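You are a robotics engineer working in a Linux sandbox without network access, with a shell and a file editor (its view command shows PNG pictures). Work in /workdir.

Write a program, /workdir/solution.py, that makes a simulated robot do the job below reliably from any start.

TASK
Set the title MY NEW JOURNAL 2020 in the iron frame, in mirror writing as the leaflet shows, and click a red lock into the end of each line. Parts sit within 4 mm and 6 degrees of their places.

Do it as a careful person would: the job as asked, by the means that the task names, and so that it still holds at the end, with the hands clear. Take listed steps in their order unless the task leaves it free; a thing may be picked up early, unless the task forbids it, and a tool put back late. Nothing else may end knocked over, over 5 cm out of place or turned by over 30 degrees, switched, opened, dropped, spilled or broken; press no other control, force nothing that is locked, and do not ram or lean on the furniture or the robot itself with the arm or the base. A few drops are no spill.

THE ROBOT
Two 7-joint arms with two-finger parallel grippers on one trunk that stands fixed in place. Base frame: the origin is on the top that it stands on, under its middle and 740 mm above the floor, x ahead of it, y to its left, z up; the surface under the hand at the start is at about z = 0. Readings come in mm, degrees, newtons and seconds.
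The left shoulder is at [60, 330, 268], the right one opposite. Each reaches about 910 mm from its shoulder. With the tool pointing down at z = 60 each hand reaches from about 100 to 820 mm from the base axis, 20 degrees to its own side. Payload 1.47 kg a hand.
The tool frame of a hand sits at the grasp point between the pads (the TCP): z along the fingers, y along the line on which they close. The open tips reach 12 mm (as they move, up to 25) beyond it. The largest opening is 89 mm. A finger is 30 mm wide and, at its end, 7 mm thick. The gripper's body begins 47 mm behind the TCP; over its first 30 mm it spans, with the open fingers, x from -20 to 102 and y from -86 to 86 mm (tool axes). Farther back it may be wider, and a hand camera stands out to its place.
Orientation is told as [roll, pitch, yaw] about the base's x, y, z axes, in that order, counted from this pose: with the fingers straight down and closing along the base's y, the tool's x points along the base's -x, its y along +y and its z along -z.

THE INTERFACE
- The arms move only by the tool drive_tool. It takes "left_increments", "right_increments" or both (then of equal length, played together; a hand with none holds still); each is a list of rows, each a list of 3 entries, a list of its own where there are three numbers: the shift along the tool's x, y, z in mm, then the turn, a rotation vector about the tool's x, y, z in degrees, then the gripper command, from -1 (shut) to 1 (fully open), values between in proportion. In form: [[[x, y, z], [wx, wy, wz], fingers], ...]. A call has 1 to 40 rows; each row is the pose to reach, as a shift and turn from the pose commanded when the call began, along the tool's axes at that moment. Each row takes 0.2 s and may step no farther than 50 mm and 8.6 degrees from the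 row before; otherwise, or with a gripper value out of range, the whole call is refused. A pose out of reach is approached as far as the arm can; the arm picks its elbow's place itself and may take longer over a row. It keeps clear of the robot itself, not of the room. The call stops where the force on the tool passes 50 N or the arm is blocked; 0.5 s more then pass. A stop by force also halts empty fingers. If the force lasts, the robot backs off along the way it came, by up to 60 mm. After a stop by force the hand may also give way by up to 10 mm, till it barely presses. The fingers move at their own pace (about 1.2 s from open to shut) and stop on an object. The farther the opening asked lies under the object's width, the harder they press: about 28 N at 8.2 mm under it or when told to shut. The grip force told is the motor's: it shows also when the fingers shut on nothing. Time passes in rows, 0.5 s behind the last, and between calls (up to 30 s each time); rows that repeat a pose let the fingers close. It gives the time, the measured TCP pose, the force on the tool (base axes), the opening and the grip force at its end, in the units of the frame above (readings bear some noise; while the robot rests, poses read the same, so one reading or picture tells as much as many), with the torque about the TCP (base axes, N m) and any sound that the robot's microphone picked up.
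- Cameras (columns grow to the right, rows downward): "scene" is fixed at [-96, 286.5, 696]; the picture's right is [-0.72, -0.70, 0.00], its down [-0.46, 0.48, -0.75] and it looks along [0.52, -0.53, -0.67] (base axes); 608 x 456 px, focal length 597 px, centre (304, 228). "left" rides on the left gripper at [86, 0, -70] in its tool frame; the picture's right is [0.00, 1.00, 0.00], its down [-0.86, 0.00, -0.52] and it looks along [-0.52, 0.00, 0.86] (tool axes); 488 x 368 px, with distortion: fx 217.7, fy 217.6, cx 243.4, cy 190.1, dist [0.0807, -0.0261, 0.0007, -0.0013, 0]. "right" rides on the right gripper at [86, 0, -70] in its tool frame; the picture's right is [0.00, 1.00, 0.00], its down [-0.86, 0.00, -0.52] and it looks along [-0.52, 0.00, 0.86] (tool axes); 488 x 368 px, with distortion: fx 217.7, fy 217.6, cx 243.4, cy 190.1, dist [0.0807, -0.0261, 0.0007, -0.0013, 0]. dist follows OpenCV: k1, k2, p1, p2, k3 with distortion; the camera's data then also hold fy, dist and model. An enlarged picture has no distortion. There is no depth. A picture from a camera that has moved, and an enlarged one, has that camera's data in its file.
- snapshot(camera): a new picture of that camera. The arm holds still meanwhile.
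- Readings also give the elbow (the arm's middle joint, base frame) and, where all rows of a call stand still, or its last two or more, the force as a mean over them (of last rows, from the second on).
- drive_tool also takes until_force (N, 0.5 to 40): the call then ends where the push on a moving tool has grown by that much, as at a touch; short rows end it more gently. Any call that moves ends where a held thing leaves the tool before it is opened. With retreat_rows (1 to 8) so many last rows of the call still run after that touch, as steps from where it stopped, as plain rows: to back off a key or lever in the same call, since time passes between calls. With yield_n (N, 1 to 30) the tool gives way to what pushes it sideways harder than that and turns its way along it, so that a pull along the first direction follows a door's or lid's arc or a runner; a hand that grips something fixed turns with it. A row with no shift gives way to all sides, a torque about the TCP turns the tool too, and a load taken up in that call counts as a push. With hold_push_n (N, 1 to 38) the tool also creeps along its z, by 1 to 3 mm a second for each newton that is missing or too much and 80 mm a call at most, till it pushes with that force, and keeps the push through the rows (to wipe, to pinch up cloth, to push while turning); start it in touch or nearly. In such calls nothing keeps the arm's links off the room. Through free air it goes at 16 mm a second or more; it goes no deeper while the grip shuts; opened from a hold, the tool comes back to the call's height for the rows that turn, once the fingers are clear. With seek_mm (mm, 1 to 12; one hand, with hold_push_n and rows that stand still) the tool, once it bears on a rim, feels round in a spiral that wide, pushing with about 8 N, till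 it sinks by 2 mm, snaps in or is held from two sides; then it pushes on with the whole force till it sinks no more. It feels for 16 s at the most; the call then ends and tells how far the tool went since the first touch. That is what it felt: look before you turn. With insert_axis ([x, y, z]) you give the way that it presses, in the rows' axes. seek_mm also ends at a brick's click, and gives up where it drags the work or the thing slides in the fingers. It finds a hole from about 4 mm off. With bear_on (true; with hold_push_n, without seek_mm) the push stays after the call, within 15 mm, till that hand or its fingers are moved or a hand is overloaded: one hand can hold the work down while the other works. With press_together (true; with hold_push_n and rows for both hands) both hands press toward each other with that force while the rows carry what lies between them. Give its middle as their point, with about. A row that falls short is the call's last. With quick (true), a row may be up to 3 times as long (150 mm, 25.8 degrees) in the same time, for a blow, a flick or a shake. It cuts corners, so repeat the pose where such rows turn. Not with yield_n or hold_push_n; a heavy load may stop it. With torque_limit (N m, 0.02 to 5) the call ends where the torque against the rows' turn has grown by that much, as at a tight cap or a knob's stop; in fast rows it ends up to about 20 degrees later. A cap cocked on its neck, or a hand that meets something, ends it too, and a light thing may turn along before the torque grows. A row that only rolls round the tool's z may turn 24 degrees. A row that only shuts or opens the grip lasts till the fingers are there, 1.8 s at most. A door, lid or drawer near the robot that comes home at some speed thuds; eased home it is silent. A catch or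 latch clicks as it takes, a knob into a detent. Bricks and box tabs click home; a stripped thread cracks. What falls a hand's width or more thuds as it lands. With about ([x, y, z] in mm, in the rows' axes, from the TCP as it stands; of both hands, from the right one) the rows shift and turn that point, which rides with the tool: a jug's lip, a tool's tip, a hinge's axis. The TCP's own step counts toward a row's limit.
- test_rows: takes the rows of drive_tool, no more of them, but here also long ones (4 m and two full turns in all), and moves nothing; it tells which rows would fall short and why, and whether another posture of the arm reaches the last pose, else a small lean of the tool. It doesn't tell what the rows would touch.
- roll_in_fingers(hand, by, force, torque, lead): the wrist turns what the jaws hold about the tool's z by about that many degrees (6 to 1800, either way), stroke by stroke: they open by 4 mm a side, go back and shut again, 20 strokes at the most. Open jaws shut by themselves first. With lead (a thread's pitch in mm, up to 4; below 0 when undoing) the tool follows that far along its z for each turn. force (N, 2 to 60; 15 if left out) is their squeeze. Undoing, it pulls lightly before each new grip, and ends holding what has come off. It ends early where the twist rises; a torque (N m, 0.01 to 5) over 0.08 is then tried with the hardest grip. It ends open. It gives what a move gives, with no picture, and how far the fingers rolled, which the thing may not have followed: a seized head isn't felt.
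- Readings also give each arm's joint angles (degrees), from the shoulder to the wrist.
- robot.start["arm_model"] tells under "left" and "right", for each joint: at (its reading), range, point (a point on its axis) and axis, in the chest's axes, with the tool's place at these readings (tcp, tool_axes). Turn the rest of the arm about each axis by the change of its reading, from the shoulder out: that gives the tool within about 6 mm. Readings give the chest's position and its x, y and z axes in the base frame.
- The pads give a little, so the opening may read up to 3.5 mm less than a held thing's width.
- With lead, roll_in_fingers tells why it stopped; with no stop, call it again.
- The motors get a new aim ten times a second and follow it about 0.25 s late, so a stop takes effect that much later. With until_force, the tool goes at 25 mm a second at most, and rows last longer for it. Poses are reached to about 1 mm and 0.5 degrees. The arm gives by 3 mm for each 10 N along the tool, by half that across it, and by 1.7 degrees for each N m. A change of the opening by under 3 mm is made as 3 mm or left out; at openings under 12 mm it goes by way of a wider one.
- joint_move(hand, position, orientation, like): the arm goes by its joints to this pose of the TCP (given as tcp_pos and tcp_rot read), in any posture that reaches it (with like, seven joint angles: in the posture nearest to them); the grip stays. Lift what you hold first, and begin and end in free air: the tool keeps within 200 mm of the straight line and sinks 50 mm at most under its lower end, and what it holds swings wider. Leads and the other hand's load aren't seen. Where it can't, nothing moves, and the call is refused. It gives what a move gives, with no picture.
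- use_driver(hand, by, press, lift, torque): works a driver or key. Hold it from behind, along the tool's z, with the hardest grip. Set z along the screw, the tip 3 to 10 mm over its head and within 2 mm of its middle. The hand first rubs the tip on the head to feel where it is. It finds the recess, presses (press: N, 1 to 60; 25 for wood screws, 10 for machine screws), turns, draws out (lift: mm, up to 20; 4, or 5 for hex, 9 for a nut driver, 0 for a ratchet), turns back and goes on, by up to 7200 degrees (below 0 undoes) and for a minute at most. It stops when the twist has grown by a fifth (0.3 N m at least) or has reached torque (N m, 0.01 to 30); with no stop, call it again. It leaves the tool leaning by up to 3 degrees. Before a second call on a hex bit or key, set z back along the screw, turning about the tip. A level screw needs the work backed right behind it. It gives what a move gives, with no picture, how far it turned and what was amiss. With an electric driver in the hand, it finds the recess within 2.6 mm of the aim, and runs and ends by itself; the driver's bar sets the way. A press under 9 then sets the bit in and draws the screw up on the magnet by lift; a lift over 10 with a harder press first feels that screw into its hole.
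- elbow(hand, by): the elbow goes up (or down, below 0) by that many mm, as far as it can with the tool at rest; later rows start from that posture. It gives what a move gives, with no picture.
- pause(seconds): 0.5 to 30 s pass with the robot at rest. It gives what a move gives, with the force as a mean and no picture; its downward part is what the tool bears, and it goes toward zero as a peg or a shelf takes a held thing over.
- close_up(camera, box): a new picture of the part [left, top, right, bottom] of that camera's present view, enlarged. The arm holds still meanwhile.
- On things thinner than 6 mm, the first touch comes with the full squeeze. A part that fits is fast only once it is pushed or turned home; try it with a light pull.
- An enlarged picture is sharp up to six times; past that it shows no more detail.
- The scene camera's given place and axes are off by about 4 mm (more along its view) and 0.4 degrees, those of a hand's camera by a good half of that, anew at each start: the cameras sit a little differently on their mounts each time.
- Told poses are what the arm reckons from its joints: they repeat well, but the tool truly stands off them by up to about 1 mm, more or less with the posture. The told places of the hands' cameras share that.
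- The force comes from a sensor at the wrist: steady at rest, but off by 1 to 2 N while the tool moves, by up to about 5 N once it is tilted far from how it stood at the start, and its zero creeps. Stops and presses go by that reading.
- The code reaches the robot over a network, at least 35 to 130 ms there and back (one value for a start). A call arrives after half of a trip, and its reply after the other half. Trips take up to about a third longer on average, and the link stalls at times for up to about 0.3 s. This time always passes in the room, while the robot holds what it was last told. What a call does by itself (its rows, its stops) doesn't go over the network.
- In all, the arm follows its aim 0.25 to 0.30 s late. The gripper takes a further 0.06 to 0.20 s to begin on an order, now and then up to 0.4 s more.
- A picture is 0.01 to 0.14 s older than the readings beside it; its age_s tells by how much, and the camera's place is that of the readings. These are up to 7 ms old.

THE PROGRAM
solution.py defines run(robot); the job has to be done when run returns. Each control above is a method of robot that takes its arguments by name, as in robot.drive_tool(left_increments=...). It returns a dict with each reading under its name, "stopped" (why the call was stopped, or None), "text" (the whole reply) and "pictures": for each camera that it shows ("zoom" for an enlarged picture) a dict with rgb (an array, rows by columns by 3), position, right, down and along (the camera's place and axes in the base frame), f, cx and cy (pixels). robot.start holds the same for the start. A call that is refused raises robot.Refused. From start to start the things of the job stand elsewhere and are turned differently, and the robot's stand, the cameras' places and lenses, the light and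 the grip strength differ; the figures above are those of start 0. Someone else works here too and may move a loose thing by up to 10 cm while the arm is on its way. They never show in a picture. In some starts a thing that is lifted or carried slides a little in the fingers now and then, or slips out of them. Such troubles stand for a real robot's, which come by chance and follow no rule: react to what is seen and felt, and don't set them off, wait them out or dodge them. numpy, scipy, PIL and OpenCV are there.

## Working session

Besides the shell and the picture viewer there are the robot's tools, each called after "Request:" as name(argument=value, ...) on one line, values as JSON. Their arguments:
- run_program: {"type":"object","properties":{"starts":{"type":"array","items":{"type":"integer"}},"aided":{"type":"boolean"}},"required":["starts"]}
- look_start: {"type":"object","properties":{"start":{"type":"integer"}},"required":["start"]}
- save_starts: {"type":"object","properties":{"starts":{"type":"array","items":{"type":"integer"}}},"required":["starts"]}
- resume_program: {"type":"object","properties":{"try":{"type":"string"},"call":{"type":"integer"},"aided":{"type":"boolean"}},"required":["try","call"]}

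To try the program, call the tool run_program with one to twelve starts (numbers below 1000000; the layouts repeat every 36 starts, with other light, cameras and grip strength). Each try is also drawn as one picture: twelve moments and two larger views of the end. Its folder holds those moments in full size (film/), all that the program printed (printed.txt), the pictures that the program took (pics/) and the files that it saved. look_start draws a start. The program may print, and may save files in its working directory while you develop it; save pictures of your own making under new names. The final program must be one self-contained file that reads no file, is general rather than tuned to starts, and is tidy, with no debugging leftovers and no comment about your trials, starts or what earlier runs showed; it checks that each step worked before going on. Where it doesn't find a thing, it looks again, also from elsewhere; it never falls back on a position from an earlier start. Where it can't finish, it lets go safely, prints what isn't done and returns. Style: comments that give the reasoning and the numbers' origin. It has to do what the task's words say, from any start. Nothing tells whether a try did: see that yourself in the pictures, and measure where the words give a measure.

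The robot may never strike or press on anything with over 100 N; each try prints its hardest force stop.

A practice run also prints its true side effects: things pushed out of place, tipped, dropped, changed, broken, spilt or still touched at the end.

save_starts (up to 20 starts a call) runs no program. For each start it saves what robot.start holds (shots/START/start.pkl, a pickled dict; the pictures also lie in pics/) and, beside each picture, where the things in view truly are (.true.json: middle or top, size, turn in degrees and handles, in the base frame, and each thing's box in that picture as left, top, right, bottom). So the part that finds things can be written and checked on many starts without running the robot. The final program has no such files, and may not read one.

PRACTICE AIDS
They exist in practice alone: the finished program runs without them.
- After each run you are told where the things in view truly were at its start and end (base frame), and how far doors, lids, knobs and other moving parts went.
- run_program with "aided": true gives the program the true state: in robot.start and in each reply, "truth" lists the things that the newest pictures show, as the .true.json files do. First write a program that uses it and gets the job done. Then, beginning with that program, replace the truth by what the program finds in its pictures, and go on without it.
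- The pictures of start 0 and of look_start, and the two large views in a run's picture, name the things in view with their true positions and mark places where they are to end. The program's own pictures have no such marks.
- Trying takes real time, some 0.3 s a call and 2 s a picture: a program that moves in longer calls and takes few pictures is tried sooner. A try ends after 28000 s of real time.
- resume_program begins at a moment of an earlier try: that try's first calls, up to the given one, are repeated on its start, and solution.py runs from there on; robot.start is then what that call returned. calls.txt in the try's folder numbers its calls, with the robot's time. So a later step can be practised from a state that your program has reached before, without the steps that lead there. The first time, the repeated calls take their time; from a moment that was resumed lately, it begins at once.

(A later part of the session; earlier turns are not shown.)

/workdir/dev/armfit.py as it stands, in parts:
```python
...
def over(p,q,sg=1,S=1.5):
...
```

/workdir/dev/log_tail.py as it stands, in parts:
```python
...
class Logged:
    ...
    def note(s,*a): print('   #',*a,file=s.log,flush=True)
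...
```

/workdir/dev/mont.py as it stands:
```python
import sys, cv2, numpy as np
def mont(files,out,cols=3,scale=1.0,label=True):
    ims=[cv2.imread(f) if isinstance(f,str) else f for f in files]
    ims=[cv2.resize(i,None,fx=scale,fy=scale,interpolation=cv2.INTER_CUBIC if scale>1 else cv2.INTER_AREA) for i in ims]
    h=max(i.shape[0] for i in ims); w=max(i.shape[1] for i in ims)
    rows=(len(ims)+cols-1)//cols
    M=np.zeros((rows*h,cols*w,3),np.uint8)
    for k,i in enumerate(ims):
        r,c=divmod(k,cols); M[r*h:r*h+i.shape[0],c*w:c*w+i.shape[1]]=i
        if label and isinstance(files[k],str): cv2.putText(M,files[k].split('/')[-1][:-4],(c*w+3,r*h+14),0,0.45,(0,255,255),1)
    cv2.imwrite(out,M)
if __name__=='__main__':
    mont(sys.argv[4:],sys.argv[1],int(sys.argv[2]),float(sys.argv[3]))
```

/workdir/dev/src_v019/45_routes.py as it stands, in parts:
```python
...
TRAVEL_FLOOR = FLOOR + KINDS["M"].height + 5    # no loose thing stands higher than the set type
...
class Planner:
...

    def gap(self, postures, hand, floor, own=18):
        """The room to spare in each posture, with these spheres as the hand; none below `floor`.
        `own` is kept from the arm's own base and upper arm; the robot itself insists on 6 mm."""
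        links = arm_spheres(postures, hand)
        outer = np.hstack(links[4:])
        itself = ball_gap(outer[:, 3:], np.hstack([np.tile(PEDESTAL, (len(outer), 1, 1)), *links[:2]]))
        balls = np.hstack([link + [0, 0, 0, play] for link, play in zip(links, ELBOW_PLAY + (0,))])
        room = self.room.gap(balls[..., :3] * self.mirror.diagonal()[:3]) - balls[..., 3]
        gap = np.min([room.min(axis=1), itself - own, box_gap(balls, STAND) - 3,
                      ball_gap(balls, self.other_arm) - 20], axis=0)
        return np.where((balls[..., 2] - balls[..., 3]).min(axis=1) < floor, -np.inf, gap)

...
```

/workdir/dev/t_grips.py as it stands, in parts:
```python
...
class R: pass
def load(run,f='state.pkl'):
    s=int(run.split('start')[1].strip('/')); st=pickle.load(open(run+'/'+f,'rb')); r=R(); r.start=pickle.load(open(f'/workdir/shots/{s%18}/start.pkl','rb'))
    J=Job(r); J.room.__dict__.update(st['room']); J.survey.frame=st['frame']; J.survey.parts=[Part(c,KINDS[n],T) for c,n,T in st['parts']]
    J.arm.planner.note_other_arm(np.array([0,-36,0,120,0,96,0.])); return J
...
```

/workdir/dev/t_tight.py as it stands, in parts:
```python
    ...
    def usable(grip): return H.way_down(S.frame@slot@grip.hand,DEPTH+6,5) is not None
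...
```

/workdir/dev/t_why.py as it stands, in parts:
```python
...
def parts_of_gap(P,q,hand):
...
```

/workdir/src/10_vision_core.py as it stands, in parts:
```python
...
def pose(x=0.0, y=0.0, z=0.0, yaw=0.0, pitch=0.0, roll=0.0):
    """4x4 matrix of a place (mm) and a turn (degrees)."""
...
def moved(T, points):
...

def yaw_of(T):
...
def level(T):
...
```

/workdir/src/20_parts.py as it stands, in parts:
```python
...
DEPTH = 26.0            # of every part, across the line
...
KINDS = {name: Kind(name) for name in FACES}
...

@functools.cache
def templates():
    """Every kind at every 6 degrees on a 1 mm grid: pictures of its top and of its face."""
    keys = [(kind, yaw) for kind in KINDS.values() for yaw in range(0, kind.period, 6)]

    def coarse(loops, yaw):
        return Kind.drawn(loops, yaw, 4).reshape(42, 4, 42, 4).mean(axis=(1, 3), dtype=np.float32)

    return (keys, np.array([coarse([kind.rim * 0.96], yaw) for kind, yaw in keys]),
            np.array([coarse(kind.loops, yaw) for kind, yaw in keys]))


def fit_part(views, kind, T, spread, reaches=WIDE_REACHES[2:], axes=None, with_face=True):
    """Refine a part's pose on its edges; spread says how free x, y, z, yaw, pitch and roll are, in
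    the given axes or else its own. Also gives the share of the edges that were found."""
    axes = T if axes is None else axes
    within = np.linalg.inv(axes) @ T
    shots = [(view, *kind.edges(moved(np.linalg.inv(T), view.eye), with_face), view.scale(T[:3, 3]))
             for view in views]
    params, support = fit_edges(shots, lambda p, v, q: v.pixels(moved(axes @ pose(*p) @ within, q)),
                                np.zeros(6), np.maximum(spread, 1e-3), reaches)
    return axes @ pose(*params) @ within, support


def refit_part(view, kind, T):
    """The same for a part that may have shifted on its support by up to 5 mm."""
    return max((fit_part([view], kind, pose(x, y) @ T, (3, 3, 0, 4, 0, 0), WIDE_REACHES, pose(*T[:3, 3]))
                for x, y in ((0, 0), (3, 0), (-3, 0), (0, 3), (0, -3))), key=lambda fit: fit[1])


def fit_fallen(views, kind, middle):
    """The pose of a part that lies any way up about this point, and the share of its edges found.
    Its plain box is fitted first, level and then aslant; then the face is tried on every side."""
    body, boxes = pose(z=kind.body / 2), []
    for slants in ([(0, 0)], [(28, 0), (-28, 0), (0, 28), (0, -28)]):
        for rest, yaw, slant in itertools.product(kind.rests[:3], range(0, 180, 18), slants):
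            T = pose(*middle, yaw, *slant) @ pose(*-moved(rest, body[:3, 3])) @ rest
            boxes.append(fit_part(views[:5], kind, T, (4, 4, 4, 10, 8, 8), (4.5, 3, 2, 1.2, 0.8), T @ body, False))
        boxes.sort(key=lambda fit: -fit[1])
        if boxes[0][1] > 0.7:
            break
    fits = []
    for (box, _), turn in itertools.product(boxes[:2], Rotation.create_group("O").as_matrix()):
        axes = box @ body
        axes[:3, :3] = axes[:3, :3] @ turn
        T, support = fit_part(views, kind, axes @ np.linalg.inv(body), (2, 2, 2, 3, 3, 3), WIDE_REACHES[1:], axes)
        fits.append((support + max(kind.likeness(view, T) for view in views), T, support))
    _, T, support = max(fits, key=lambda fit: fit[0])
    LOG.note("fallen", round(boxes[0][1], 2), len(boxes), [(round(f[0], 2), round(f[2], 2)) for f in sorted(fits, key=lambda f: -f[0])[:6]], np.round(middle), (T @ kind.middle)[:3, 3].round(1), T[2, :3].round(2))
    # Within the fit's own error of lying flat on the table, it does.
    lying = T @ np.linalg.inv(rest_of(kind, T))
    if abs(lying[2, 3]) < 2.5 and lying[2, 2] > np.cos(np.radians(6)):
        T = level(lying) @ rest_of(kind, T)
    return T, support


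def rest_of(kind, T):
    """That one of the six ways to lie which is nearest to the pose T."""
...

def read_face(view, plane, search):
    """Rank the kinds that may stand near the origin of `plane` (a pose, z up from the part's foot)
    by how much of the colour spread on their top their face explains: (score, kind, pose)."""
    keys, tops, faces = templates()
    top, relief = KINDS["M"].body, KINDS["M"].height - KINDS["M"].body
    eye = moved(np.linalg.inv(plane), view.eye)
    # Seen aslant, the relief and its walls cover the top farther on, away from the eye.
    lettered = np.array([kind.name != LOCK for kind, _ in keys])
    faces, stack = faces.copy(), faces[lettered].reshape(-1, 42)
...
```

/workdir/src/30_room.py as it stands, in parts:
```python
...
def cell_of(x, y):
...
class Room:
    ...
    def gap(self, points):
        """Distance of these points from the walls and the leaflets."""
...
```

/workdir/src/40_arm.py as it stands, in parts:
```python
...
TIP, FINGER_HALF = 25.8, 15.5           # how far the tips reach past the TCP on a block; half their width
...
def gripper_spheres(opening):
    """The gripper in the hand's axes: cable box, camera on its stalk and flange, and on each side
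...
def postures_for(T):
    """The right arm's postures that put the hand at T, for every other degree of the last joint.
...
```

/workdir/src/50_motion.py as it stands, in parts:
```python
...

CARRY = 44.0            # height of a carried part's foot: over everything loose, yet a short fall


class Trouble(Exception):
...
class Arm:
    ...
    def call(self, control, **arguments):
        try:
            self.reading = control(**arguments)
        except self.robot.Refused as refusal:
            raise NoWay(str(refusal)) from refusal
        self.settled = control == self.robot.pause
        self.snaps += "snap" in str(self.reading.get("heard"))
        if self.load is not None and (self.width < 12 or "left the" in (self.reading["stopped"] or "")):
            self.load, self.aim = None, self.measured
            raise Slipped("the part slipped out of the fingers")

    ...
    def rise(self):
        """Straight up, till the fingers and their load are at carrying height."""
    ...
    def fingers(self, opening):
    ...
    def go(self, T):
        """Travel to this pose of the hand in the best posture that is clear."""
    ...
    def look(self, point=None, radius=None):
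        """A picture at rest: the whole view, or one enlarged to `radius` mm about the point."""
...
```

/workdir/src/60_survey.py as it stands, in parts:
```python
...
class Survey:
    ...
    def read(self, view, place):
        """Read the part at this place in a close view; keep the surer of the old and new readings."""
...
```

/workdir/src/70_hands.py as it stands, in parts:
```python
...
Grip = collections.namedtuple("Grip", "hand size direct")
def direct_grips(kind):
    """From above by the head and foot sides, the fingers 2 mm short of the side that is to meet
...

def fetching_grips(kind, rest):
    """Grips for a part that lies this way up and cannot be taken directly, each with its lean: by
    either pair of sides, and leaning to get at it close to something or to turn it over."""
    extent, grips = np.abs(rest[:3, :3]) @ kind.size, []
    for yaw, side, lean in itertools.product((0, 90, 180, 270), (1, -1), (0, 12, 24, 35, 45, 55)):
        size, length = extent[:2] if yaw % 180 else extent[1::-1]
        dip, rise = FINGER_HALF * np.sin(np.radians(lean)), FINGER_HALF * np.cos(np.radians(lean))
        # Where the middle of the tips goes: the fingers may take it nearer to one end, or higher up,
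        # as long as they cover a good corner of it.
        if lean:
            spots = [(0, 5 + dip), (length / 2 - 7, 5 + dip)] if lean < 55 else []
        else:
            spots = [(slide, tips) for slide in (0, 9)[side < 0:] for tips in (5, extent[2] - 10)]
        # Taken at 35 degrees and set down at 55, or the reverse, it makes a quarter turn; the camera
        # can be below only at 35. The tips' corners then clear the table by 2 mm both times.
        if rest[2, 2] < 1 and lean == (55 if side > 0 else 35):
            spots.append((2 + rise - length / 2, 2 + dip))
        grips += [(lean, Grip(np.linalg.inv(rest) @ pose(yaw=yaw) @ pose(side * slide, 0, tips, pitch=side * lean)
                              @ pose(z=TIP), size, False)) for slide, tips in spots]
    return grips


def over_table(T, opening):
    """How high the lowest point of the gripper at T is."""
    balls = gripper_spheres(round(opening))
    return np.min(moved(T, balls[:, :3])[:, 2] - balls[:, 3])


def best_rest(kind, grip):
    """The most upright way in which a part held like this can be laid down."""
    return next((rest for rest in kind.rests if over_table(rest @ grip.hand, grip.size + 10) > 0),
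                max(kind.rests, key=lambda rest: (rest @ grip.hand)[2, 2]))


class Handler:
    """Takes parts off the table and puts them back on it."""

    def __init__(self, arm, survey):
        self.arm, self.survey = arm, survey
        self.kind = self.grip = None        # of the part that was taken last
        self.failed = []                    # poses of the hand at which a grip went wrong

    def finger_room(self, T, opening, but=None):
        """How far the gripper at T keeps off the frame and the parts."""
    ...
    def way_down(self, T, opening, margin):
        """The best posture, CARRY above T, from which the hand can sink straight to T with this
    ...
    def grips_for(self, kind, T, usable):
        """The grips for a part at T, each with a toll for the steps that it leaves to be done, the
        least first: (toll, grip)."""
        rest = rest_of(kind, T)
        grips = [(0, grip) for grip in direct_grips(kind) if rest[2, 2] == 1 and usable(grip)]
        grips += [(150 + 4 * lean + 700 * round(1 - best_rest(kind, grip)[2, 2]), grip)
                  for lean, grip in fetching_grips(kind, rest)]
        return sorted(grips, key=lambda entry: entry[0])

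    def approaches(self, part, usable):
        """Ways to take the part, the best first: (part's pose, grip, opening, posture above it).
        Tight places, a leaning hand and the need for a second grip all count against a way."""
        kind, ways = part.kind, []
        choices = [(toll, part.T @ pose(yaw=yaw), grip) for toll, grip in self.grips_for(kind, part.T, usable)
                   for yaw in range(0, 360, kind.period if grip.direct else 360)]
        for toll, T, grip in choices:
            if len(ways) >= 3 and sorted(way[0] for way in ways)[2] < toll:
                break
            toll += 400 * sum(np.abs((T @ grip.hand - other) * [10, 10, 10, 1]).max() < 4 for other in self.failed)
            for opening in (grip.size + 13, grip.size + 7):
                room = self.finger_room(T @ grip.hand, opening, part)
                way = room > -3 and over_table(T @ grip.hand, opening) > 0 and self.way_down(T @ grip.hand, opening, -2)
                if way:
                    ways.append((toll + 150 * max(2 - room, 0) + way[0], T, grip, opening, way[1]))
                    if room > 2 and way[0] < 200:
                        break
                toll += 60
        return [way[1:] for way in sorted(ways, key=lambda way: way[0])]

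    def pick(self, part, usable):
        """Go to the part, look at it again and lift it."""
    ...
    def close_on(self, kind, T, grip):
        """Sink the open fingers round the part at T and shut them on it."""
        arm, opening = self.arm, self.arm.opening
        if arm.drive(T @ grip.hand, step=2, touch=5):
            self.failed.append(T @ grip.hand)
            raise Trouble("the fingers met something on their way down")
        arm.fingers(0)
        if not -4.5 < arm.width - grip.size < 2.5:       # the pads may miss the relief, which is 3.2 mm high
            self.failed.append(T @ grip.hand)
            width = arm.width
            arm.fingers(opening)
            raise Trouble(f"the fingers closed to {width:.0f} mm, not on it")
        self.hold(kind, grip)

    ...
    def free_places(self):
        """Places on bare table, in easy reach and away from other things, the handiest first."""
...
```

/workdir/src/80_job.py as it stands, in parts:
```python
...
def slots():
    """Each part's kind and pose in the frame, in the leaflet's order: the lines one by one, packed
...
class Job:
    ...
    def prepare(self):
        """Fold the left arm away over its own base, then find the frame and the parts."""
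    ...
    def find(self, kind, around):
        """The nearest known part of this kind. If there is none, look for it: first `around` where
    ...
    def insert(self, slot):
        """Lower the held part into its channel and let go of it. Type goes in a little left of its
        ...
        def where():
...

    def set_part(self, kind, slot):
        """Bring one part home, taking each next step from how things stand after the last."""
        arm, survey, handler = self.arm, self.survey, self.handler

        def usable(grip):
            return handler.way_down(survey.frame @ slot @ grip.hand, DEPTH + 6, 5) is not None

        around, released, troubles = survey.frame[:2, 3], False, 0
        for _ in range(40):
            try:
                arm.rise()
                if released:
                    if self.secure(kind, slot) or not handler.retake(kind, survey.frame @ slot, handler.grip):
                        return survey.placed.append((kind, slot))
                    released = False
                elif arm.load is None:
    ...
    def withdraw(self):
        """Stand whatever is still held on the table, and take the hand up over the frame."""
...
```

```bash
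cd /workdir; cat dev/t_why.py | head -40; grep -i "nought" shots/16/*.true.json shots/16/pics/*.true.json 2>/dev/null | head -3 | cut -c1-200; ls shots/16 shots/16/pics; grep -n "PART 0" -A40 runs/019_start16/log.txt | tail -50 | cut -c1-150 | head -30; python3 - <<'E'
import cv2,glob,sys
sys.path.insert(0,'dev')
from mont import mont
fs=sorted(glob.glob('runs/019_start16/film/*.png'))
mont([cv2.imread(fs[0]),cv2.imread(fs[-1])],'v/a.png',2,1.4)
E
```

```text
import sys; sys.path.insert(0,'/workdir/dev')
from t_grips import *
np.set_printoptions(precision=0)
def parts_of_gap(P,q,hand):
    links=arm_spheres(q,hand); out={}
    R=P.room
    for i,(l,play) in enumerate(zip(links,ELBOW_PLAY+(0,))):
        x,y,z,r=l[0].T; r=r+play
        out['wall%d'%i]=(y-R.wall-r).min(); out['back%d'%i]=(R.back-x-r).min()
        slope=R.leaflet_gap[cell_of(x-np.minimum(z,LEAFLET_TOP)/np.tan(LEAFLET_SLOPE),y)]; g=np.hypot(slope,np.maximum(z-LEAFLET_TOP,0))-r
        out['leaf%d.%d'%(i,g.argmin())]=g.min(); out['floor%d'%i]=(z-r).min()+10
    return [(k,round(v)) for k,v in sorted(out.items(),key=lambda kv:kv[1])[:3]]
if __name__=='__main__':
  for run,name in (('019_start14','U'),('019_start16','0')):
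    J=load('runs/'+run,'end.pkl'); H=J.handler; S=J.survey; P=J.arm.planner
    p=[p for p in S.parts if p.kind.name==name and p.sure][0]; kind=p.kind; best=[]
    for lean in (0,12,24,34,45):
        for g in fetching_grips(kind,lean):
            T=p.T@g.hand; q=postures_for(T)
            if not len(q): continue
            hand=gripper_spheres(round(g.size+8)); gp=P.gap(q,hand,-5,8); k=gp.argmax()
            w=H.way_down(T,g.size+8,-2)
            best.append((round(max(gp[k],-999)),lean,round(yaw_of(T)),(T[:3,2]*100).round().tolist(),q[k].round().tolist(),parts_of_gap(P,q[k],hand),w and round(w[0])))
    print(run); [print('  ',b) for b in sorted(best,key=lambda b:-b[0])[:6]]
  J=load('runs/019_start3','end.pkl'); print(J.room.wall)
  for q in ([-87,-16,66,152,26,37,-100],[-104,5,78,154,-11,26,-73],[-133,10,106,153,-19,31,-68],[-134,12,110,154,-22,33,-65],[-137,16,117,154,-29,38,-60],[-143,16,125,154,-27,40,-61]): print(parts_of_gap(J.arm.planner,np.array(q,float),gripper_spheres(26)),elbow_at(np.array(q,float)))
shots/16/pics/000_left.true.json:{"time_s": 0.0, "things": [{"name": "iron type frame", "centre": [382.0, -263.0, 9.0], "size": [192.0, 153.0, 17.0], "yaw": -93.0, "tilt": 0, "foot_top_z": [0.0, 17.0]
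shots/16/pics/000_right.true.json:{"time_s": 0.0, "things": [{"name": "iron type frame", "centre": [382.0, -263.0, 9.0], "size": [192.0, 153.0, 17.0], "yaw": -93.0, "tilt": 0, "foot_top_z": [0.0, 17.0
shots/16/pics/000_scene.true.json:{"time_s": 0.0, "things": [{"name": "iron type frame", "centre": [382.0, -263.0, 9.0], "size": [192.0, 153.0, 17.0], "yaw": -93.0, "tilt": 0, "foot_top_z": [0.0, 17.0
shots/16:
pics
start.pkl

shots/16/pics:
000_left.json
000_left.png
000_left.true.json
000_right.json
000_right.png
000_right.true.json
000_scene.json
000_scene.png
000_scene.true.json
643-520 drive t774 [421.0,-446.5,36.3] [0.1,-0.1,105.1] F[0.2,-1.4,0.7] w26.0 by[-0.0,0.0,-0.0] q[-15,6,-2,148,1,27,57]
644-521 drive t775 [420.3,-446.5,81.3] [0.1,-0.1,105.1] F[0.3,-1.2,0.7] w26.0 by[-0.0,0.0,-44.0] q[-15,-2,-3,147,0,36,57]
645-522 joint t777 [333.3,-267.5,80.6] [-0.1,0.1,86.5] F[0.0,-1.3,0.7] w26.0 q[13,-21,0,166,0,36,106] dq[-1,0,1,0,0,0,0]
646-523 pause t778 [333.7,-267.7,80.7] [-0.1,0.2,86.5] F[-0.1,-1.4,0.5] w26.0
647-524 close
648-   # held 0.73 [2.2 0.  1.8] [-0.  2.  0.]
649-525 snaps
650-   # frame 0.9 [ 0.7  0.3 -0.2]
651-   # seen [ 1.  -1.   2.1] 0.3
652-526 drive t781 [334.2,-266.7,54.1] [-0.1,0.2,86.5] F[0.0,-1.3,0.4] w26.0 by[-0.8,-0.8,26.4] q[12,-15,2,167,0,28,106]
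653-527 drive t784 [334.8,-266.7,46.1] [-0.1,0.2,86.5] F[0.1,-1.4,0.4] w26.0 by[-0.0,0.0,8.0] q[12,-13,2,167,0,26,106]
654-   # down 0 0 11.5
655-528 drive t789 [334.3,-276.6,46.7] [-0.1,0.1,86.5] F[0.0,0.0,0.4] w26.0 by[15.0,-0.1,0.1] q[10,-14,1,167,0,26,105] STOP touch
656-   # slid -0.2
657-529 drive t790 [334.4,-275.9,46.4] [-0.1,0.2,86.5] F[-0.3,-1.0,0.5] w26.0 by[-0.8,0.0,-0.0] q[10,-14,1,167,0,26,105]
658-530 drive t791 [334.2,-275.8,44.4] [-0.1,0.2,86.5] F[0.3,-0.9,0.5] w26.0 by[-0.0,0.0,9.5] q[10,-13,1,167,0,26,105] STOP touch
659-   # floor 9.8
660-531 drive t792 [334.2,-275.8,44.3] [-0.1,0.2,86.2] F[0.2,-0.9,0.5] w32.0 by[-0.0,0.0,0.0] q[10,-13,1,167,0,26,105]
661-532 drive t793 [334.1,-275.5,70.0] [-0.2,0.1,86.2] F[0.0,-1.2,0.1] w32.0 by[0.1,-0.0,-25.7] q[10,-20,1,167,0,33,105]
662-533 pause t794 [334.4,-275.5,70.0] [-0.1,0.1,86.2] F[0.1,-1.2,0.5] w32.0
663-534 close
664-   # seated 0.29 [-0.9  0.3  0.7]
665-535 drive t796 [334.4,-275.5,70.0] [-0.1,0.1,86.2] F[-0.1,-1.3,0.5] w0.0 by[-0.0,0.0,0.0] q[10,-20,1,166,0,33,105]
666-536 drive t797 [332.8,-276.9,63.0] [-0.1,0.2,86.2] F[0.1,-1.3,0.6] w0.0 by[1.3,0.9,6.6] q[10,-18,1,167,0,31,105]
667-537 drive t801 [333.6,-276.8,55.6] [-0.1,0.1,86.2] F[0.1,-1.1,1.0] w0.0 by[-0.0,-0.0,12.0] q[10,-16,1,167,0,29,105] STOP touch
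668-   # top 0.1
669-538 drive t802 [332.8,-277.0,70.5] [-0.2,0.1,86.2] F[0.0,-1.2,1.1] w0.0 by[-0.0,-0.0,-14.4] q[10,-20,1,167,0,33,105]
670-   # PART 2
671-539 drive t804 [332.8,-277.0,70.5] [-0.1,0.1,86.2] F[0.1,-1.2,0.5] w34.8 by[-0.0,-0.0,-0.0] q[10,-20,1,167,0,33,105]
672-540 joint t807 [436.5,22.6,74.8] [-0.1,-0.1,-128.3] F[0.3,-1.2,0.5] w34.8 q[43,21,0,117,0,42,-8] dq[-1,0,1,0,-1,0,0]
```

View /workdir/v/a.png

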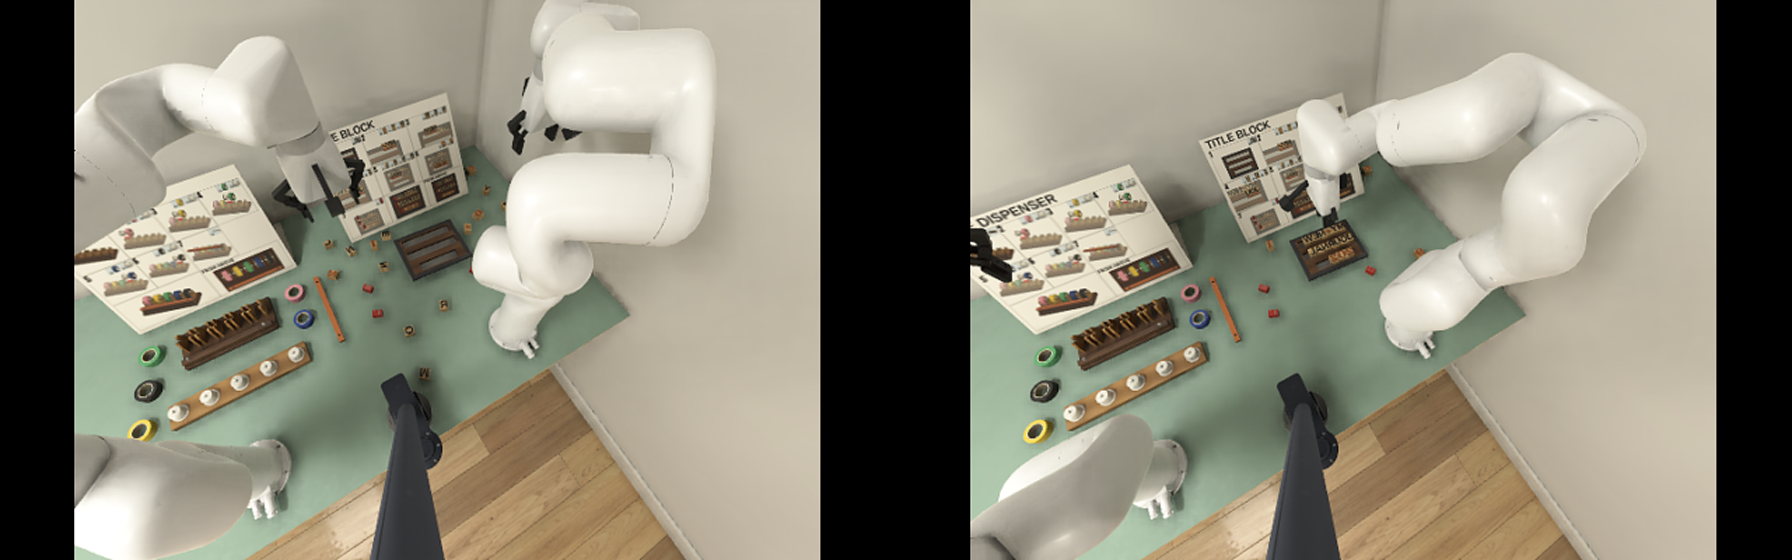

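```bash
cd /workdir; cat > dev/t_why2.py <<'E'
import sys; sys.path.insert(0,'/workdir/dev')
from t_why import *
J=load('runs/019_start16','end.pkl'); H=J.handler; S=J.survey; P=J.arm.planner; R=J.room
p=[p for p in S.parts if p.kind.name=='0' and p.sure][0]; kind=p.kind
print(p.place,yaw_of(p.T),'wall',R.wall,'back',R.back,[(y,R.foot[cell_of(0,y)[1]]) for y in range(-600,-420,10)])
best=[]
for tw,roll in itertools.product((0,-15,15,-28,28),(0,-12,12)):
  for lean,g in fetching_grips(kind,kind.rests[0]):
    T=p.T@pose(yaw=tw)@g.hand@pose(z=-TIP)@pose(roll=roll)@pose(z=TIP); q=postures_for(T)[::3]
    if not len(q): continue
    op=g.size*np.cos(np.radians(tw))+26*abs(np.sin(np.radians(tw)))+7
    hand=gripper_spheres(round(op)); gp=P.gap(q,hand,-5,8); k=gp.argmax()
    if gp[k]<-15: continue
    w=H.way_down(T,op,-2)
    best.append((round(max(gp[k],-999)),lean,tw,roll,round(yaw_of(T)),(T[:3,2]*100).round().tolist(),q[k].round().tolist(),parts_of_gap(P,q[k],hand),w and round(w[0])))
for b in sorted(best,key=lambda b:-b[0])[:14]: print(b)
print()
for b in sorted([b for b in best if b[2]==0 and b[3]==0],key=lambda b:-b[0])[:6]: print(b)
E
python3 dev/t_why2.py | sed 's/np.float64//g; s/\.0//g'; python3 - <<'E'
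import json
for s in range(18):
    t=json.load(open(f'/workdir/shots/{s}/pics/000_scene.true.json'))['things']
    print(s,[(x['name'][:12],x['centre'][:2]) for x in t if x['centre'][0]>520])
E
```

```text
[ 605. -537.] 82.64022539302078 wall -627.5 back 727.5 [(-600, (727.5)), (-590, (727.5)), (-580, (727.5)), (-570, (727.5)), (-560, (727.5)), (-550, (727.5)), (-540, (727.5)), (-530, (727.5)), (-520, (725)), (-510, (725)), (-500, (725)), (-490, (722.5)), (-480, (530)), (-470, (530)), (-460, (530)), (-450, (530)), (-440, (530)), (-430, (530))]
(17, 0, 28, 12, -69, [-19, -7, 98], [16, 39, -42, 109, 53, 42, -169], [('leaf6.46', 17), ('floor6', 18), ('wall6', 32)], 45)
(16, 0, 28, 12, -69, [-19, -7, 98], [12, 38, -39, 108, 50, 41, -168], [('leaf6.44', 16), ('floor6', 18), ('wall6', 23)], 45)
(14, 0, 28, 12, -69, [-19, -7, 98], [11, 40, -39, 106, 50, 43, -168], [('leaf6.44', 14), ('wall6', 15), ('wall5', 16)], 45)
(14, 0, 28, 12, -69, [-19, -7, 98], [-43, 33, 21, 113, -6, 28, -131], [('wall4', 4), ('floor6', 10), ('leaf6.44', 14)], None)
(12, 45, 0, -12, 173, [-71, -12, 69], [-49, 31, 26, 120, 110, 16, -134], [('wall3', 8), ('leaf6.18', 12), ('floor6', 13)], 136)
(12, 45, 0, 12, -7, [-71, -12, 69], [-44, 30, 20, 121, 110, 19, 48], [('leaf6.53', 12), ('floor6', 13), ('wall5', 13)], 122)
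(12, 24, 28, 0, -159, [-38, -14, 91], [37, 76, -81, 114, 104, 80, -101], [('wall5', 4), ('wall6', 8), ('leaf6.17', 12)], 67)
(12, 24, 28, 0, 21, [-38, -14, 91], [37, 76, -81, 114, 104, 80, 79], [('wall5', 4), ('wall6', 8), ('leaf6.52', 12)], 53)
(11, 45, 0, -12, 173, [-71, -12, 69], [-48, 30, 24, 121, 111, 17, -135], [('leaf6.17', 11), ('floor6', 13), ('wall3', 13)], 141)
(11, 45, 0, 12, -7, [-71, -12, 69], [-42, 29, 18, 122, 111, 20, 47], [('leaf6.52', 11), ('floor6', 13), ('wall5', 14)], 127)
(11, 0, 28, 12, -69, [-19, -7, 98], [10, 39, -36, 108, 49, 40, -168], [('floor6', 10), ('leaf6.44', 11), ('wall6', 23)], None)
(10, 35, 0, -12, 173, [-58, -13, 80], [23, 41, -53, 122, 103, 47, -98], [('wall5', 9), ('leaf6.18', 10), ('floor6', 12)], 120)
(10, 35, 0, 12, -7, [-58, -13, 80], [29, 48, -62, 122, 107, 55, 84], [('wall5', 9), ('leaf6.53', 10), ('floor6', 12)], 106)
(10, 45, 15, 0, -172, [-70, -9, 71], [-43, 29, 19, 121, 112, 17, -144], [('leaf6.17', 10), ('wall6', 12), ('floor6', 16)], 144)

(-4, 45, 0, 0, 173, [-70, 9, 71], [-55, 33, 32, 116, 166, 7, 168], [('wall3', -7), ('leaf6.17', -4), ('floor6', 16)], None)
(-4, 45, 0, 0, -7, [-70, 9, 71], [-55, 33, 32, 116, 166, 7, -12], [('wall3', -7), ('leaf6.52', -4), ('floor6', 16)], None)
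(-5, 35, 0, 0, 173, [-57, 7, 82], [-48, 36, 20, 107, -152, -8, 126], [('wall3', -15), ('wall5', -6), ('leaf6.17', -5)], None)
(-5, 45, 0, 0, 173, [-70, 9, 71], [-54, 34, 31, 115, 166, 7, 168], [('wall3', -7), ('leaf6.17', -5), ('floor6', 16)], None)
(-5, 35, 0, 0, -7, [-57, 7, 82], [-48, 36, 20, 107, -152, -8, -54], [('wall3', -15), ('wall5', -6), ('leaf6.52', -5)], None)
(-5, 45, 0, 0, -7, [-70, 9, 71], [-54, 34, 31, 115, 166, 7, -12], [('wall3', -7), ('leaf6.52', -5), ('floor6', 16)], None)
0 []
1 []
2 []
3 []
4 [('letter y blo', [541.0, -693.0])]
5 []
6 [('letter n blo', [547.0, 138.0])]
7 [('letter n blo', [527.0, 156.0])]
8 []
9 []
10 []
11 [('letter a blo', [560.0, -387.0])]
12 []
13 []
14 []
15 []
16 [('letter j blo', [551.0, 3.0])]
17 []
```

```bash
cd /workdir; cat > dev/ed.py <<'E'
import re
def sub(f,a,b,n=1):
    s=open('/workdir/src/'+f).read(); assert s.count(a)>=1,(f,a); assert n!=1 or s.count(a)==1,(f,a,s.count(a)); open('/workdir/src/'+f,'w').write(s.replace(a,b))
def between(f,a,b,new):
    s=open('/workdir/src/'+f).read(); i=s.index(a); j=s.index(b,i) if b else len(s); open('/workdir/src/'+f,'w').write(s[:i]+new+s[j:])
E
python3 - <<'E'
import sys; sys.path.insert(0,'dev')
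from ed import *
between('70_hands.py','def fetching_grips','def over_table','''@functools.cache
def fetching_grips(kind, way_up):
    """Grips for a part that lies in one of its six ways and cannot be taken directly: by either
    pair of sides, leaning or askew to get at it close to something, or leaning to turn it over.
    Each comes with a toll for its awkwardness and for the quarter turns that are left to do."""
    rest, grips = kind.rests[way_up], []
    extent = np.abs(rest[:3, :3]) @ kind.size
    for yaw, skew, side, lean in itertools.product((0, 90, 180, 270), (0, 14, -14, 28, -28), (1, -1),
                                                   (0, 12, 24, 35, 45, 55)):
        length, size = np.abs(pose(yaw=yaw + skew)[:2, :2]) @ extent[:2]
        dip, reach = FINGER_HALF * np.sin(np.radians(lean)), FINGER_HALF * np.cos(np.radians(lean))
        # Where the middle of the tips goes: the fingers may take it nearer to one end, or higher up,
        # as long as they cover a good corner of it.
        if not lean:
            spots = [(slide, tips) for slide in (0, 9)[side < 0:] for tips in (5, extent[2] - 10)]
        else:
            spots = [(0, 5 + dip), (length / 2 - 7, 5 + dip)] if lean < 55 else []
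        # Taken at 35 degrees and set down at 55, or the reverse, it makes a quarter turn; the camera
        # can be below only at 35. The tips' corners then clear the table by 2 mm both times.
        if skew:
            spots = spots[:1]
        elif way_up and lean == (55 if side > 0 else 35):
            spots.append((2 + reach - length / 2, 2 + dip))
        for slide, tips in spots:
            hand = pose(yaw=yaw + skew) @ pose(side * slide, 0, tips, pitch=side * lean) @ pose(z=TIP)
            grip = Grip(np.linalg.inv(rest) @ hand, size, False)
            grips.append((150 + 4 * lean + 25 * abs(skew) + 700 * round(1 - best_rest(kind, grip)[2, 2]), grip))
    return grips


''')
between('70_hands.py','        rest = rest_of(kind, T)\n','        return sorted(grips, key','''        way_up = way_up_of(kind, T)
        grips = [(0, grip) for grip in direct_grips(kind) if not way_up and usable(grip)]
        grips += fetching_grips(kind, way_up)
''')
between('20_parts.py','    lying = T @ np.linalg.inv(rest_of','def read_face','''    rest = kind.rests[way_up_of(kind, T)]
    lying = T @ np.linalg.inv(rest)
    flat = abs(lying[2, 3]) < 2.5 and lying[2, 2] > np.cos(np.radians(6))
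    return level(lying) @ rest if flat else T, support


def way_up_of(kind, T):
    """Which of the six ways to lie is nearest to the pose T."""
    return int(np.argmax([rest[2, :3] @ T[2, :3] for rest in kind.rests]))


''')
sub('70_hands.py','''        if not -4.5 < arm.width - grip.size < 2.5:       # the pads may miss the relief, which is 3.2 mm high''','''        # A part that is taken askew may turn square to the pads, and they may miss its relief.
        if not (grip.size - 2.5 if grip.direct else EMPTY) < arm.width < grip.size + 2.5:''')
sub('50_motion.py','''yet a short fall
''','''yet a short fall
EMPTY = 12.0            # an opening at which the fingers can hold none of the parts
''')
sub('50_motion.py','(self.width < 12 or','(self.width < EMPTY or')
sub('70_hands.py','''    return next((rest for rest in kind.rests if over_table(rest @ grip.hand, grip.size + 10) > 0),''','''    return next((rest for rest in kind.rests if abs((rest @ grip.hand)[2, 1]) < 0.3
                 and over_table(rest @ grip.hand, grip.size + 10) > 0),''')
E
python3 dev/t_tight.py; python3 - <<'E'
import sys; sys.path.insert(0,'/workdir/dev')
from t_grips import *
for n in 'JW#':
  for w in (0,1,2,5):
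    G=sorted(fetching_grips(KINDS[n],w),key=lambda e:e[0]); k=KINDS[n]
    print(n,w,len(G),[(t,round(np.degrees(np.arccos((k.rests[w]@g.hand)[2,2]))),round(over_table(k.rests[w]@g.hand,g.size+13),1),round(over_table(best_rest(k,g)@g.hand,g.size+10),1)) for t,g in G[:7]])
E
```

```text
019_start14 U [ 504. -350.] 18 4.4s
    F12 op+13 [  -6.   11.   -2.  130.   18.   43. -116.] s10 g4 4 f108 r2
    F12 op+7 [  -6.   11.   -2.  130.   18.   43. -116.] s10 g4 4 f111 r3
    F12 op+13 [ -6.  11.  -2. 130.  18.  43.  64.] s10 g1 1 f108 r2
    F12 op+7 [  -6.   11.   -2.  130.   18.   43. -116.] s10 g1 1 f110 r2
    F12 op+7 [ -6.  11.  -2. 130.  18.  43.  64.] s10 g1 1 f110 r3
019_start16 0 [ 605. -537.] 23 4.6s
    F45 op+7 [ -23.   21.   -1.  124.  105.   22. -128.] s53 g20 7 f150 r2
    F45 op+7 [-23.  21.  -1. 124. 105.  22.  52.] s53 g20 7 f150 r2
    F24 op+7 [-25.  23.   1. 118.  39.  27. -78.] s20 g16 8 f165 r2
    F45 op+13 [ -23.   21.   -1.  124.  105.   22. -128.] s53 g18 3 f147 r2
    F24 op+7 [-25.  23.   1. 118.  39.  27. 102.] s20 g16 8 f165 r2
019_start15 L [  90. -440.] 52 1.7s
    F35 op+13 [-60. -20.  -2. 165.  -7.  70.  -5.] s5 g36 21 f5 r1
    F35 op+13 [-62. -21.   0. 166.  -6.  70.  -6.] s3 g30 15 f5 r1
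    F24 op+13 [-66. -37.   2. 174.  -4.  66. -10.] s45 g34 18 f28 r1
    F45 op+13 [-115.  -16.   -1.  167.   18.   73.   13.] s10 g20 7 f32 r2
    F45 op+13 [-118.  -16.    2.  166.   19.   73.   12.] s10 g20 8 f32 r2
J 0 248 [(150, 0, np.float64(4.8), np.float64(4.8)), (150, 0, np.float64(13.0), np.float64(13.0)), (150, 0, np.float64(4.8), np.float64(4.8)), (150, 0, np.float64(13.0), np.float64(13.0)), (150, 0, np.float64(4.8), np.float64(4.8)), (150, 0, np.float64(13.0), np.float64(13.0)), (150, 0, np.float64(4.8), np.float64(4.8))]
J 1 256 [(246, 24, np.float64(5.7), np.float64(2.3)), (290, 35, np.float64(5.8), np.float64(4.1)), (290, 35, np.float64(2.8), np.float64(2.6)), (330, 45, np.float64(5.8), np.float64(1.4)), (330, 45, np.float64(5.8), np.float64(6.0)), (330, 45, np.float64(5.8), np.float64(1.4)), (330, 45, np.float64(5.8), np.float64(6.0))]
J 2 256 [(246, 24, np.float64(5.7), np.float64(2.3)), (290, 35, np.float64(5.8), np.float64(4.1)), (290, 35, np.float64(2.8), np.float64(2.6)), (330, 45, np.float64(5.8), np.float64(1.4)), (330, 45, np.float64(5.8), np.float64(6.0)), (330, 45, np.float64(5.8), np.float64(1.4)), (330, 45, np.float64(5.8), np.float64(6.0))]
J 5 256 [(946, 24, np.float64(5.7), np.float64(5.1)), (946, 24, np.float64(5.7), np.float64(5.1)), (990, 35, np.float64(2.8), np.float64(2.6)), (990, 35, np.float64(5.8), np.float64(0.9)), (990, 35, np.float64(5.8), np.float64(6.9)), (990, 35, np.float64(2.8), np.float64(2.6)), (990, 35, np.float64(2.8), np.float64(2.6))]
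W 0 248 [(150, 0, np.float64(4.8), np.float64(4.8)), (150, 0, np.float64(13.0), np.float64(13.0)), (150, 0, np.float64(4.8), np.float64(4.8)), (150, 0, np.float64(13.0), np.float64(13.0)), (150, 0, np.float64(4.8), np.float64(4.8)), (150, 0, np.float64(13.0), np.float64(13.0)), (150, 0, np.float64(4.8), np.float64(4.8))]
W 1 256 [(246, 24, np.float64(5.7), np.float64(2.3)), (290, 35, np.float64(5.8), np.float64(4.1)), (290, 35, np.float64(2.8), np.float64(2.6)), (330, 45, np.float64(5.8), np.float64(1.4)), (330, 45, np.float64(5.8), np.float64(6.0)), (330, 45, np.float64(5.8), np.float64(1.4)), (330, 45, np.float64(5.8), np.float64(6.0))]
W 2 256 [(246, 24, np.float64(5.7), np.float64(2.3)), (290, 35, np.float64(5.8), np.float64(4.1)), (290, 35, np.float64(2.8), np.float64(2.6)), (330, 45, np.float64(5.8), np.float64(1.4)), (330, 45, np.float64(5.8), np.float64(6.0)), (330, 45, np.float64(5.8), np.float64(1.4)), (330, 45, np.float64(5.8), np.float64(6.0))]
W 5 256 [(946, 24, np.float64(5.7), np.float64(1.0)), (946, 24, np.float64(5.7), np.float64(8.8)), (946, 24, np.float64(5.7), np.float64(5.1)), (946, 24, np.float64(5.7), np.float64(1.0)), (946, 24, np.float64(5.7), np.float64(8.8)), (946, 24, np.float64(5.7), np.float64(5.1)), (990, 35, np.float64(5.8), np.float64(2.8))]
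# 0 248 [(150, 0, np.float64(4.8), np.float64(4.8)), (150, 0, np.float64(8.8), np.float64(8.8)), (150, 0, np.float64(4.8), np.float64(4.8)), (150, 0, np.float64(8.8), np.float64(8.8)), (150, 0, np.float64(4.8), np.float64(4.8)), (150, 0, np.float64(8.8), np.float64(8.8)), (150, 0, np.float64(4.8), np.float64(4.8))]
# 1 256 [(290, 35, np.float64(2.8), np.float64(2.6)), (330, 45, np.float64(5.8), np.float64(1.8)), (330, 45, np.float64(5.8), np.float64(1.8)), (370, 55, np.float64(2.6), np.float64(2.8)), (850, 0, np.float64(4.8), np.float64(4.8)), (850, 0, np.float64(5.8), np.float64(5.8)), (850, 0, np.float64(4.8), np.float64(4.8))]
# 2 256 [(290, 35, np.float64(2.8), np.float64(2.6)), (330, 45, np.float64(5.8), np.float64(1.8)), (330, 45, np.float64(5.8), np.float64(1.8)), (370, 55, np.float64(2.6), np.float64(2.8)), (850, 0, np.float64(4.8), np.float64(4.8)), (850, 0, np.float64(15.8), np.float64(15.8)), (850, 0, np.float64(4.8), np.float64(4.8))]
# 5 256 [(946, 24, np.float64(5.7), np.float64(5.1)), (946, 24, np.float64(5.7), np.float64(5.1)), (990, 35, np.float64(2.8), np.float64(2.6)), (990, 35, np.float64(5.8), np.float64(0.9)), (990, 35, np.float64(5.8), np.float64(6.9)), (990, 35, np.float64(2.8), np.float64(2.6)), (990, 35, np.float64(2.8), np.float64(2.6))]
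```

```bash
cd /workdir; python3 - <<'E'
import sys; sys.path.insert(0,'dev')
from ed import *
between('70_hands.py','def over_table','class Handler','''def clears_table(T, opening):
    """Whether the gripper at T keeps its tips over the table and its body over what lies there:
    it may lean by 55 degrees with the camera above, by 35 with the camera below."""
    balls = gripper_spheres(round(opening))
    return -0.84 < T[2, 0] < 0.6 and np.min(moved(T, balls[:, :3])[:, 2] - balls[:, 3]) > 0


def best_rest(kind, grip):
    """The most upright way in which a part held like this can be laid down."""
    return next((rest for rest in kind.rests if clears_table(rest @ grip.hand, grip.size + 10)),
                max(kind.rests, key=lambda rest: (rest @ grip.hand)[2, 2]))


''')
sub('70_hands.py','''                room = self.finger_room(T @ grip.hand, opening, part)
                way = room > -3 and over_table(T @ grip.hand, opening) > 0 and self.way_down(T @ grip.hand, opening, -2)
''','''                room = self.finger_room(T @ grip.hand, opening, part)
                way = room > -3 and clears_table(T @ grip.hand, opening) and self.way_down(T @ grip.hand, opening, -2)
''')
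between('45_routes.py','    def gap(self, postures','        links = arm_spheres','''    def gap(self, postures, hand, floor, own=18):
        """The room to spare in each posture, with these spheres as the hand, which has to be above
        `floor`. `own` is kept from the arm's own base and upper arm; the robot insists on 6 mm."""
''')
sub('45_routes.py','''        return np.where((balls[..., 2] - balls[..., 3]).min(axis=1) < floor, -np.inf, gap)''','''        lowest = [(part[..., 2] - part[..., 3]).min(axis=1) for part in (np.hstack(links[:6]), links[6])]
        return np.where((lowest[0] < TRAVEL_FLOOR) | (lowest[1] < floor), -np.inf, gap)''')
E
python3 dev/t_tight.py | head -12
cat > dev/x_drop.py <<'E'

# ---- development only: drop parts on purpose and recover them
def run(robot):
    global JOB
    job = JOB = Job(robot); job.prepare()
    arm, S, H = job.arm, job.survey, job.handler
    rng = np.random.default_rng(int(abs(robot.start['right_tcp_pos'][0]) * 10 + abs(S.frame[0, 3])) + SEED)
    for n, (kind, slot) in enumerate(slots()[:COUNT]):
        LOG.note("PART", kind.name)
        try:
            def usable(grip): return H.way_down(S.frame @ slot @ grip.hand, DEPTH + 6, 5) is not None
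            part = job.find(kind, S.frame[:2, 3])
            for _ in range(3):
                try:
                    H.pick(job.find(kind, part.place), usable); break
                except Trouble as t: arm.rise(); LOG.note('pre', t)
            for _ in range(30):
                on_frame = rng.random() < ON_FRAME
                place = moved(S.frame, [*rng.uniform(-1, 1, 2) * (100, 80), 0])[:2] if on_frame else H.free_places()[rng.integers(60)]
                try:
                    arm.go(pose(*place, 88 + rng.uniform(0, 12), rng.uniform(0, 360), rng.uniform(25, 55), rng.uniform(-25, 25))); break
                except NoWay: pass
            arm.load = None; arm.fingers(60); around = arm.measured[:2, 3]; n0 = LOG.n
            job.set_part(kind, slot, around)
            print(kind.name, 'frame' if on_frame else 'table', 'drop at call', n0, 'set at', LOG.n)
        except Trouble as t:
            print(kind.name, 'FAILED', t, LOG.n); break
    job.withdraw(); job.arm.look(job.survey.frame[:3, 3], 95)
SEED, COUNT, ON_FRAME = 0, 4, 0.4
E
python3 - <<'E'
import sys; sys.path.insert(0,'/workdir/dev')
from ed import *
sub('80_job.py','def set_part(self, kind, slot):','def set_part(self, kind, slot, around=None):')
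sub('80_job.py','around, released, troubles = survey.frame[:2, 3], False, 0','around, released, troubles = survey.frame[:2, 3] if around is None else around, False, 0')
E
python3 dev/build.py x_drop.py log_tail.py
```

```text
019_start14 U [ 504. -350.] 18 4.5s
    F12 op+13 [  -6.   11.   -2.  130.   18.   43. -116.] s10 g4 4 f108 r2
    F12 op+7 [  -6.   11.   -2.  130.   18.   43. -116.] s10 g4 4 f111 r3
    F12 op+13 [ -6.  11.  -2. 130.  18.  43.  64.] s10 g1 1 f108 r2
    F12 op+7 [  -6.   11.   -2.  130.   18.   43. -116.] s10 g1 1 f110 r2
    F12 op+7 [ -6.  11.  -2. 130.  18.  43.  64.] s10 g1 1 f110 r3
019_start16 0 [ 605. -537.] 21 4.1s
    F45 op+7 [ -23.   21.   -1.  124.  105.   22. -128.] s53 g20 7 f150 r2
    F24 op+7 [-25.  23.   1. 118.  39.  27. -78.] s20 g16 8 f165 r2
    F45 op+13 [ -23.   21.   -1.  124.  105.   22. -128.] s53 g18 3 f147 r2
    F24 op+7 [-25.  23.   1. 118.  39.  27. 102.] s20 g16 8 f165 r2
    F35 op+7 [-27.  21.   6. 123.  74.  14. -98.] s40 g17 2 f157 r2
1896 lines
```

Request:
run_program(starts=[36,37])

```text
start 36: the program ran to its end; ended at 490 s after 341 calls; force stops 0; side effects: none; picture: runs/022_start36/film.png
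truly, at the start (base frame, mm): iron type frame middle [370.0, -136.0, 9.0], turned -89.0 degrees; letter m block middle [233.0, -123.0, 12.0], turned 155.0 degrees; letter y block middle [454.0, -335.0, 12.0], turned -43.0 degrees; star block middle [252.0, -187.0, 12.0], turned 63.0 degrees; letter n block middle [432.0, -10.0, 12.0], turned 82.0 degrees; letter e block middle [487.0, -113.0, 12.0], turned -172.0 degrees; letter w block middle [233.0, -454.0, 12.0], turned -172.0 degrees; letter j block middle [310.0, -323.0, 12.0], turned -62.0 degrees; letter o block middle [284.0, -371.0, 12.0], turned -17.0 degrees; letter u block middle [194.0, -202.0, 12.0], turned 126.0 degrees; letter r block middle [402.0, -286.0, 12.0], turned -151.0 degrees; letter n block middle [193.0, -278.0, 12.0], turned 79.0 degrees; letter a block middle [379.0, -386.0, 12.0], turned -43.0 degrees; letter l block middle [418.0, -438.0, 12.0], turned 129.0 degrees; figure two block middle [156.0, -434.0, 12.0], turned 95.0 degrees; figure nought block middle [312.0, -422.0, 12.0], turned -72.0 degrees
truly, at the end (base frame, mm): iron type frame middle [370.0, -136.0, 9.0], turned -89.0 degrees; letter m block middle [418.0, -200.0, 20.0], turned -89.0 degrees; letter y block middle [418.0, -178.0, 20.0], turned -89.0 degrees; star block middle [418.0, -157.0, 20.0], turned -89.0 degrees; letter n block middle [403.0, -6.0, 12.0], turned 55.0 degrees; letter e block middle [487.0, -113.0, 12.0], turned -172.0 degrees; letter j block middle [310.0, -323.0, 12.0], turned -62.0 degrees; letter o block middle [284.0, -371.0, 12.0], turned -17.0 degrees; letter u block middle [194.0, -202.0, 12.0], turned 126.0 degrees; letter r block middle [402.0, -286.0, 12.0], turned -151.0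 degrees; letter n block middle [417.0, -135.0, 20.0], turned 91.0 degrees; letter a block middle [379.0, -386.0, 12.0], turned -43.0 degrees; letter l block middle [418.0, -438.0, 12.0], turned 129.0 degrees; figure two block middle [156.0, -434.0, 12.0], turned 95.0 degrees; figure nought block middle [312.0, -422.0, 12.0], turned -72.0 degrees; figure two block middle [317.0, 66.0, 12.0], turned -89.0 degrees
M table drop at call 52 set at 142
Y table drop at call 154 set at 238
* table drop at call 253 set at 289
N table drop at call 300 set at 338
calls 341 real 361 s cpu 58

start 37: the program ran to its end; ended at 1722 s after 1076 calls; force stops 0; side effects: none; picture: runs/022_start37/film.png
truly, at the start (base frame, mm): iron type frame middle [367.0, -227.0, 9.0], turned -82.0 degrees; letter m block middle [328.0, -29.0, 12.0], turned -86.0 degrees; letter y block middle [152.0, -187.0, 12.0], turned 168.0 degrees; star block middle [200.0, -276.0, 12.0], turned -66.0 degrees; letter n block middle [441.0, 91.0, 12.0], turned -46.0 degrees; letter e block middle [275.0, 13.0, 12.0], turned 105.0 degrees; letter w block middle [464.0, -453.0, 12.0], turned 93.0 degrees; letter j block middle [456.0, -68.0, 12.0], turned -37.0 degrees; letter o block middle [134.0, -20.0, 12.0], turned -107.0 degrees; letter u block middle [314.0, -379.0, 12.0], turned 144.0 degrees; letter r block middle [87.0, -131.0, 12.0], turned -118.0 degrees; letter n block middle [186.0, -98.0, 12.0], turned -137.0 degrees; letter a block middle [248.0, -491.0, 12.0], turned 115.0 degrees; letter l block middle [455.0, -380.0, 12.0], turned 145.0 degrees; figure two block middle [400.0, -485.0, 12.0], turned 42.0 degrees; figure nought block middle [200.0, -328.0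, 12.0], turned -156.0 degrees
truly, at the end (base frame, mm): iron type frame middle [367.0, -227.0, 9.0], turned -82.0 degrees; letter m block middle [423.0, -283.0, 20.0], turned -82.0 degrees; letter y block middle [420.0, -262.0, 20.0], turned -82.0 degrees; star block middle [417.0, -241.0, 20.0], turned 98.0 degrees; letter n block middle [413.0, -219.0, 20.0], turned 99.0 degrees; letter e block middle [275.0, 13.0, 12.0], turned 105.0 degrees; letter w block middle [464.0, -453.0, 12.0], turned 93.0 degrees; letter j block middle [456.0, -68.0, 12.0], turned -37.0 degrees; letter o block middle [134.0, -20.0, 12.0], turned -107.0 degrees; letter u block middle [314.0, -379.0, 12.0], turned 144.0 degrees; letter r block middle [87.0, -131.0, 12.0], turned -118.0 degrees; letter n block middle [362.0, -50.0, 10.0], turned -51.0 degrees; letter a block middle [248.0, -491.0, 12.0], turned 115.0 degrees; letter l block middle [455.0, -380.0, 12.0], turned 145.0 degrees; figure two block middle [400.0, -485.0, 12.0], turned 42.0 degrees; figure nought block middle [200.0, -328.0, 12.0], turned -156.0 degrees
M table drop at call 55 set at 96
TROUBLE Y 156 something has come into the fingers' way
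Y table drop at call 107 set at 213
TROUBLE * 576 stopped (right hand): the arm was blocked (arm near the robot's body);
TROUBLE * 892 stopped (right hand): the arm was blocked (upper arm on something outs
TROUBLE * 957 the part slipped out of the fingers
* frame drop at call 224 set at 1038
N table drop at call 1049 set at 1073
calls 1076 real 1692 s cpu 801
```

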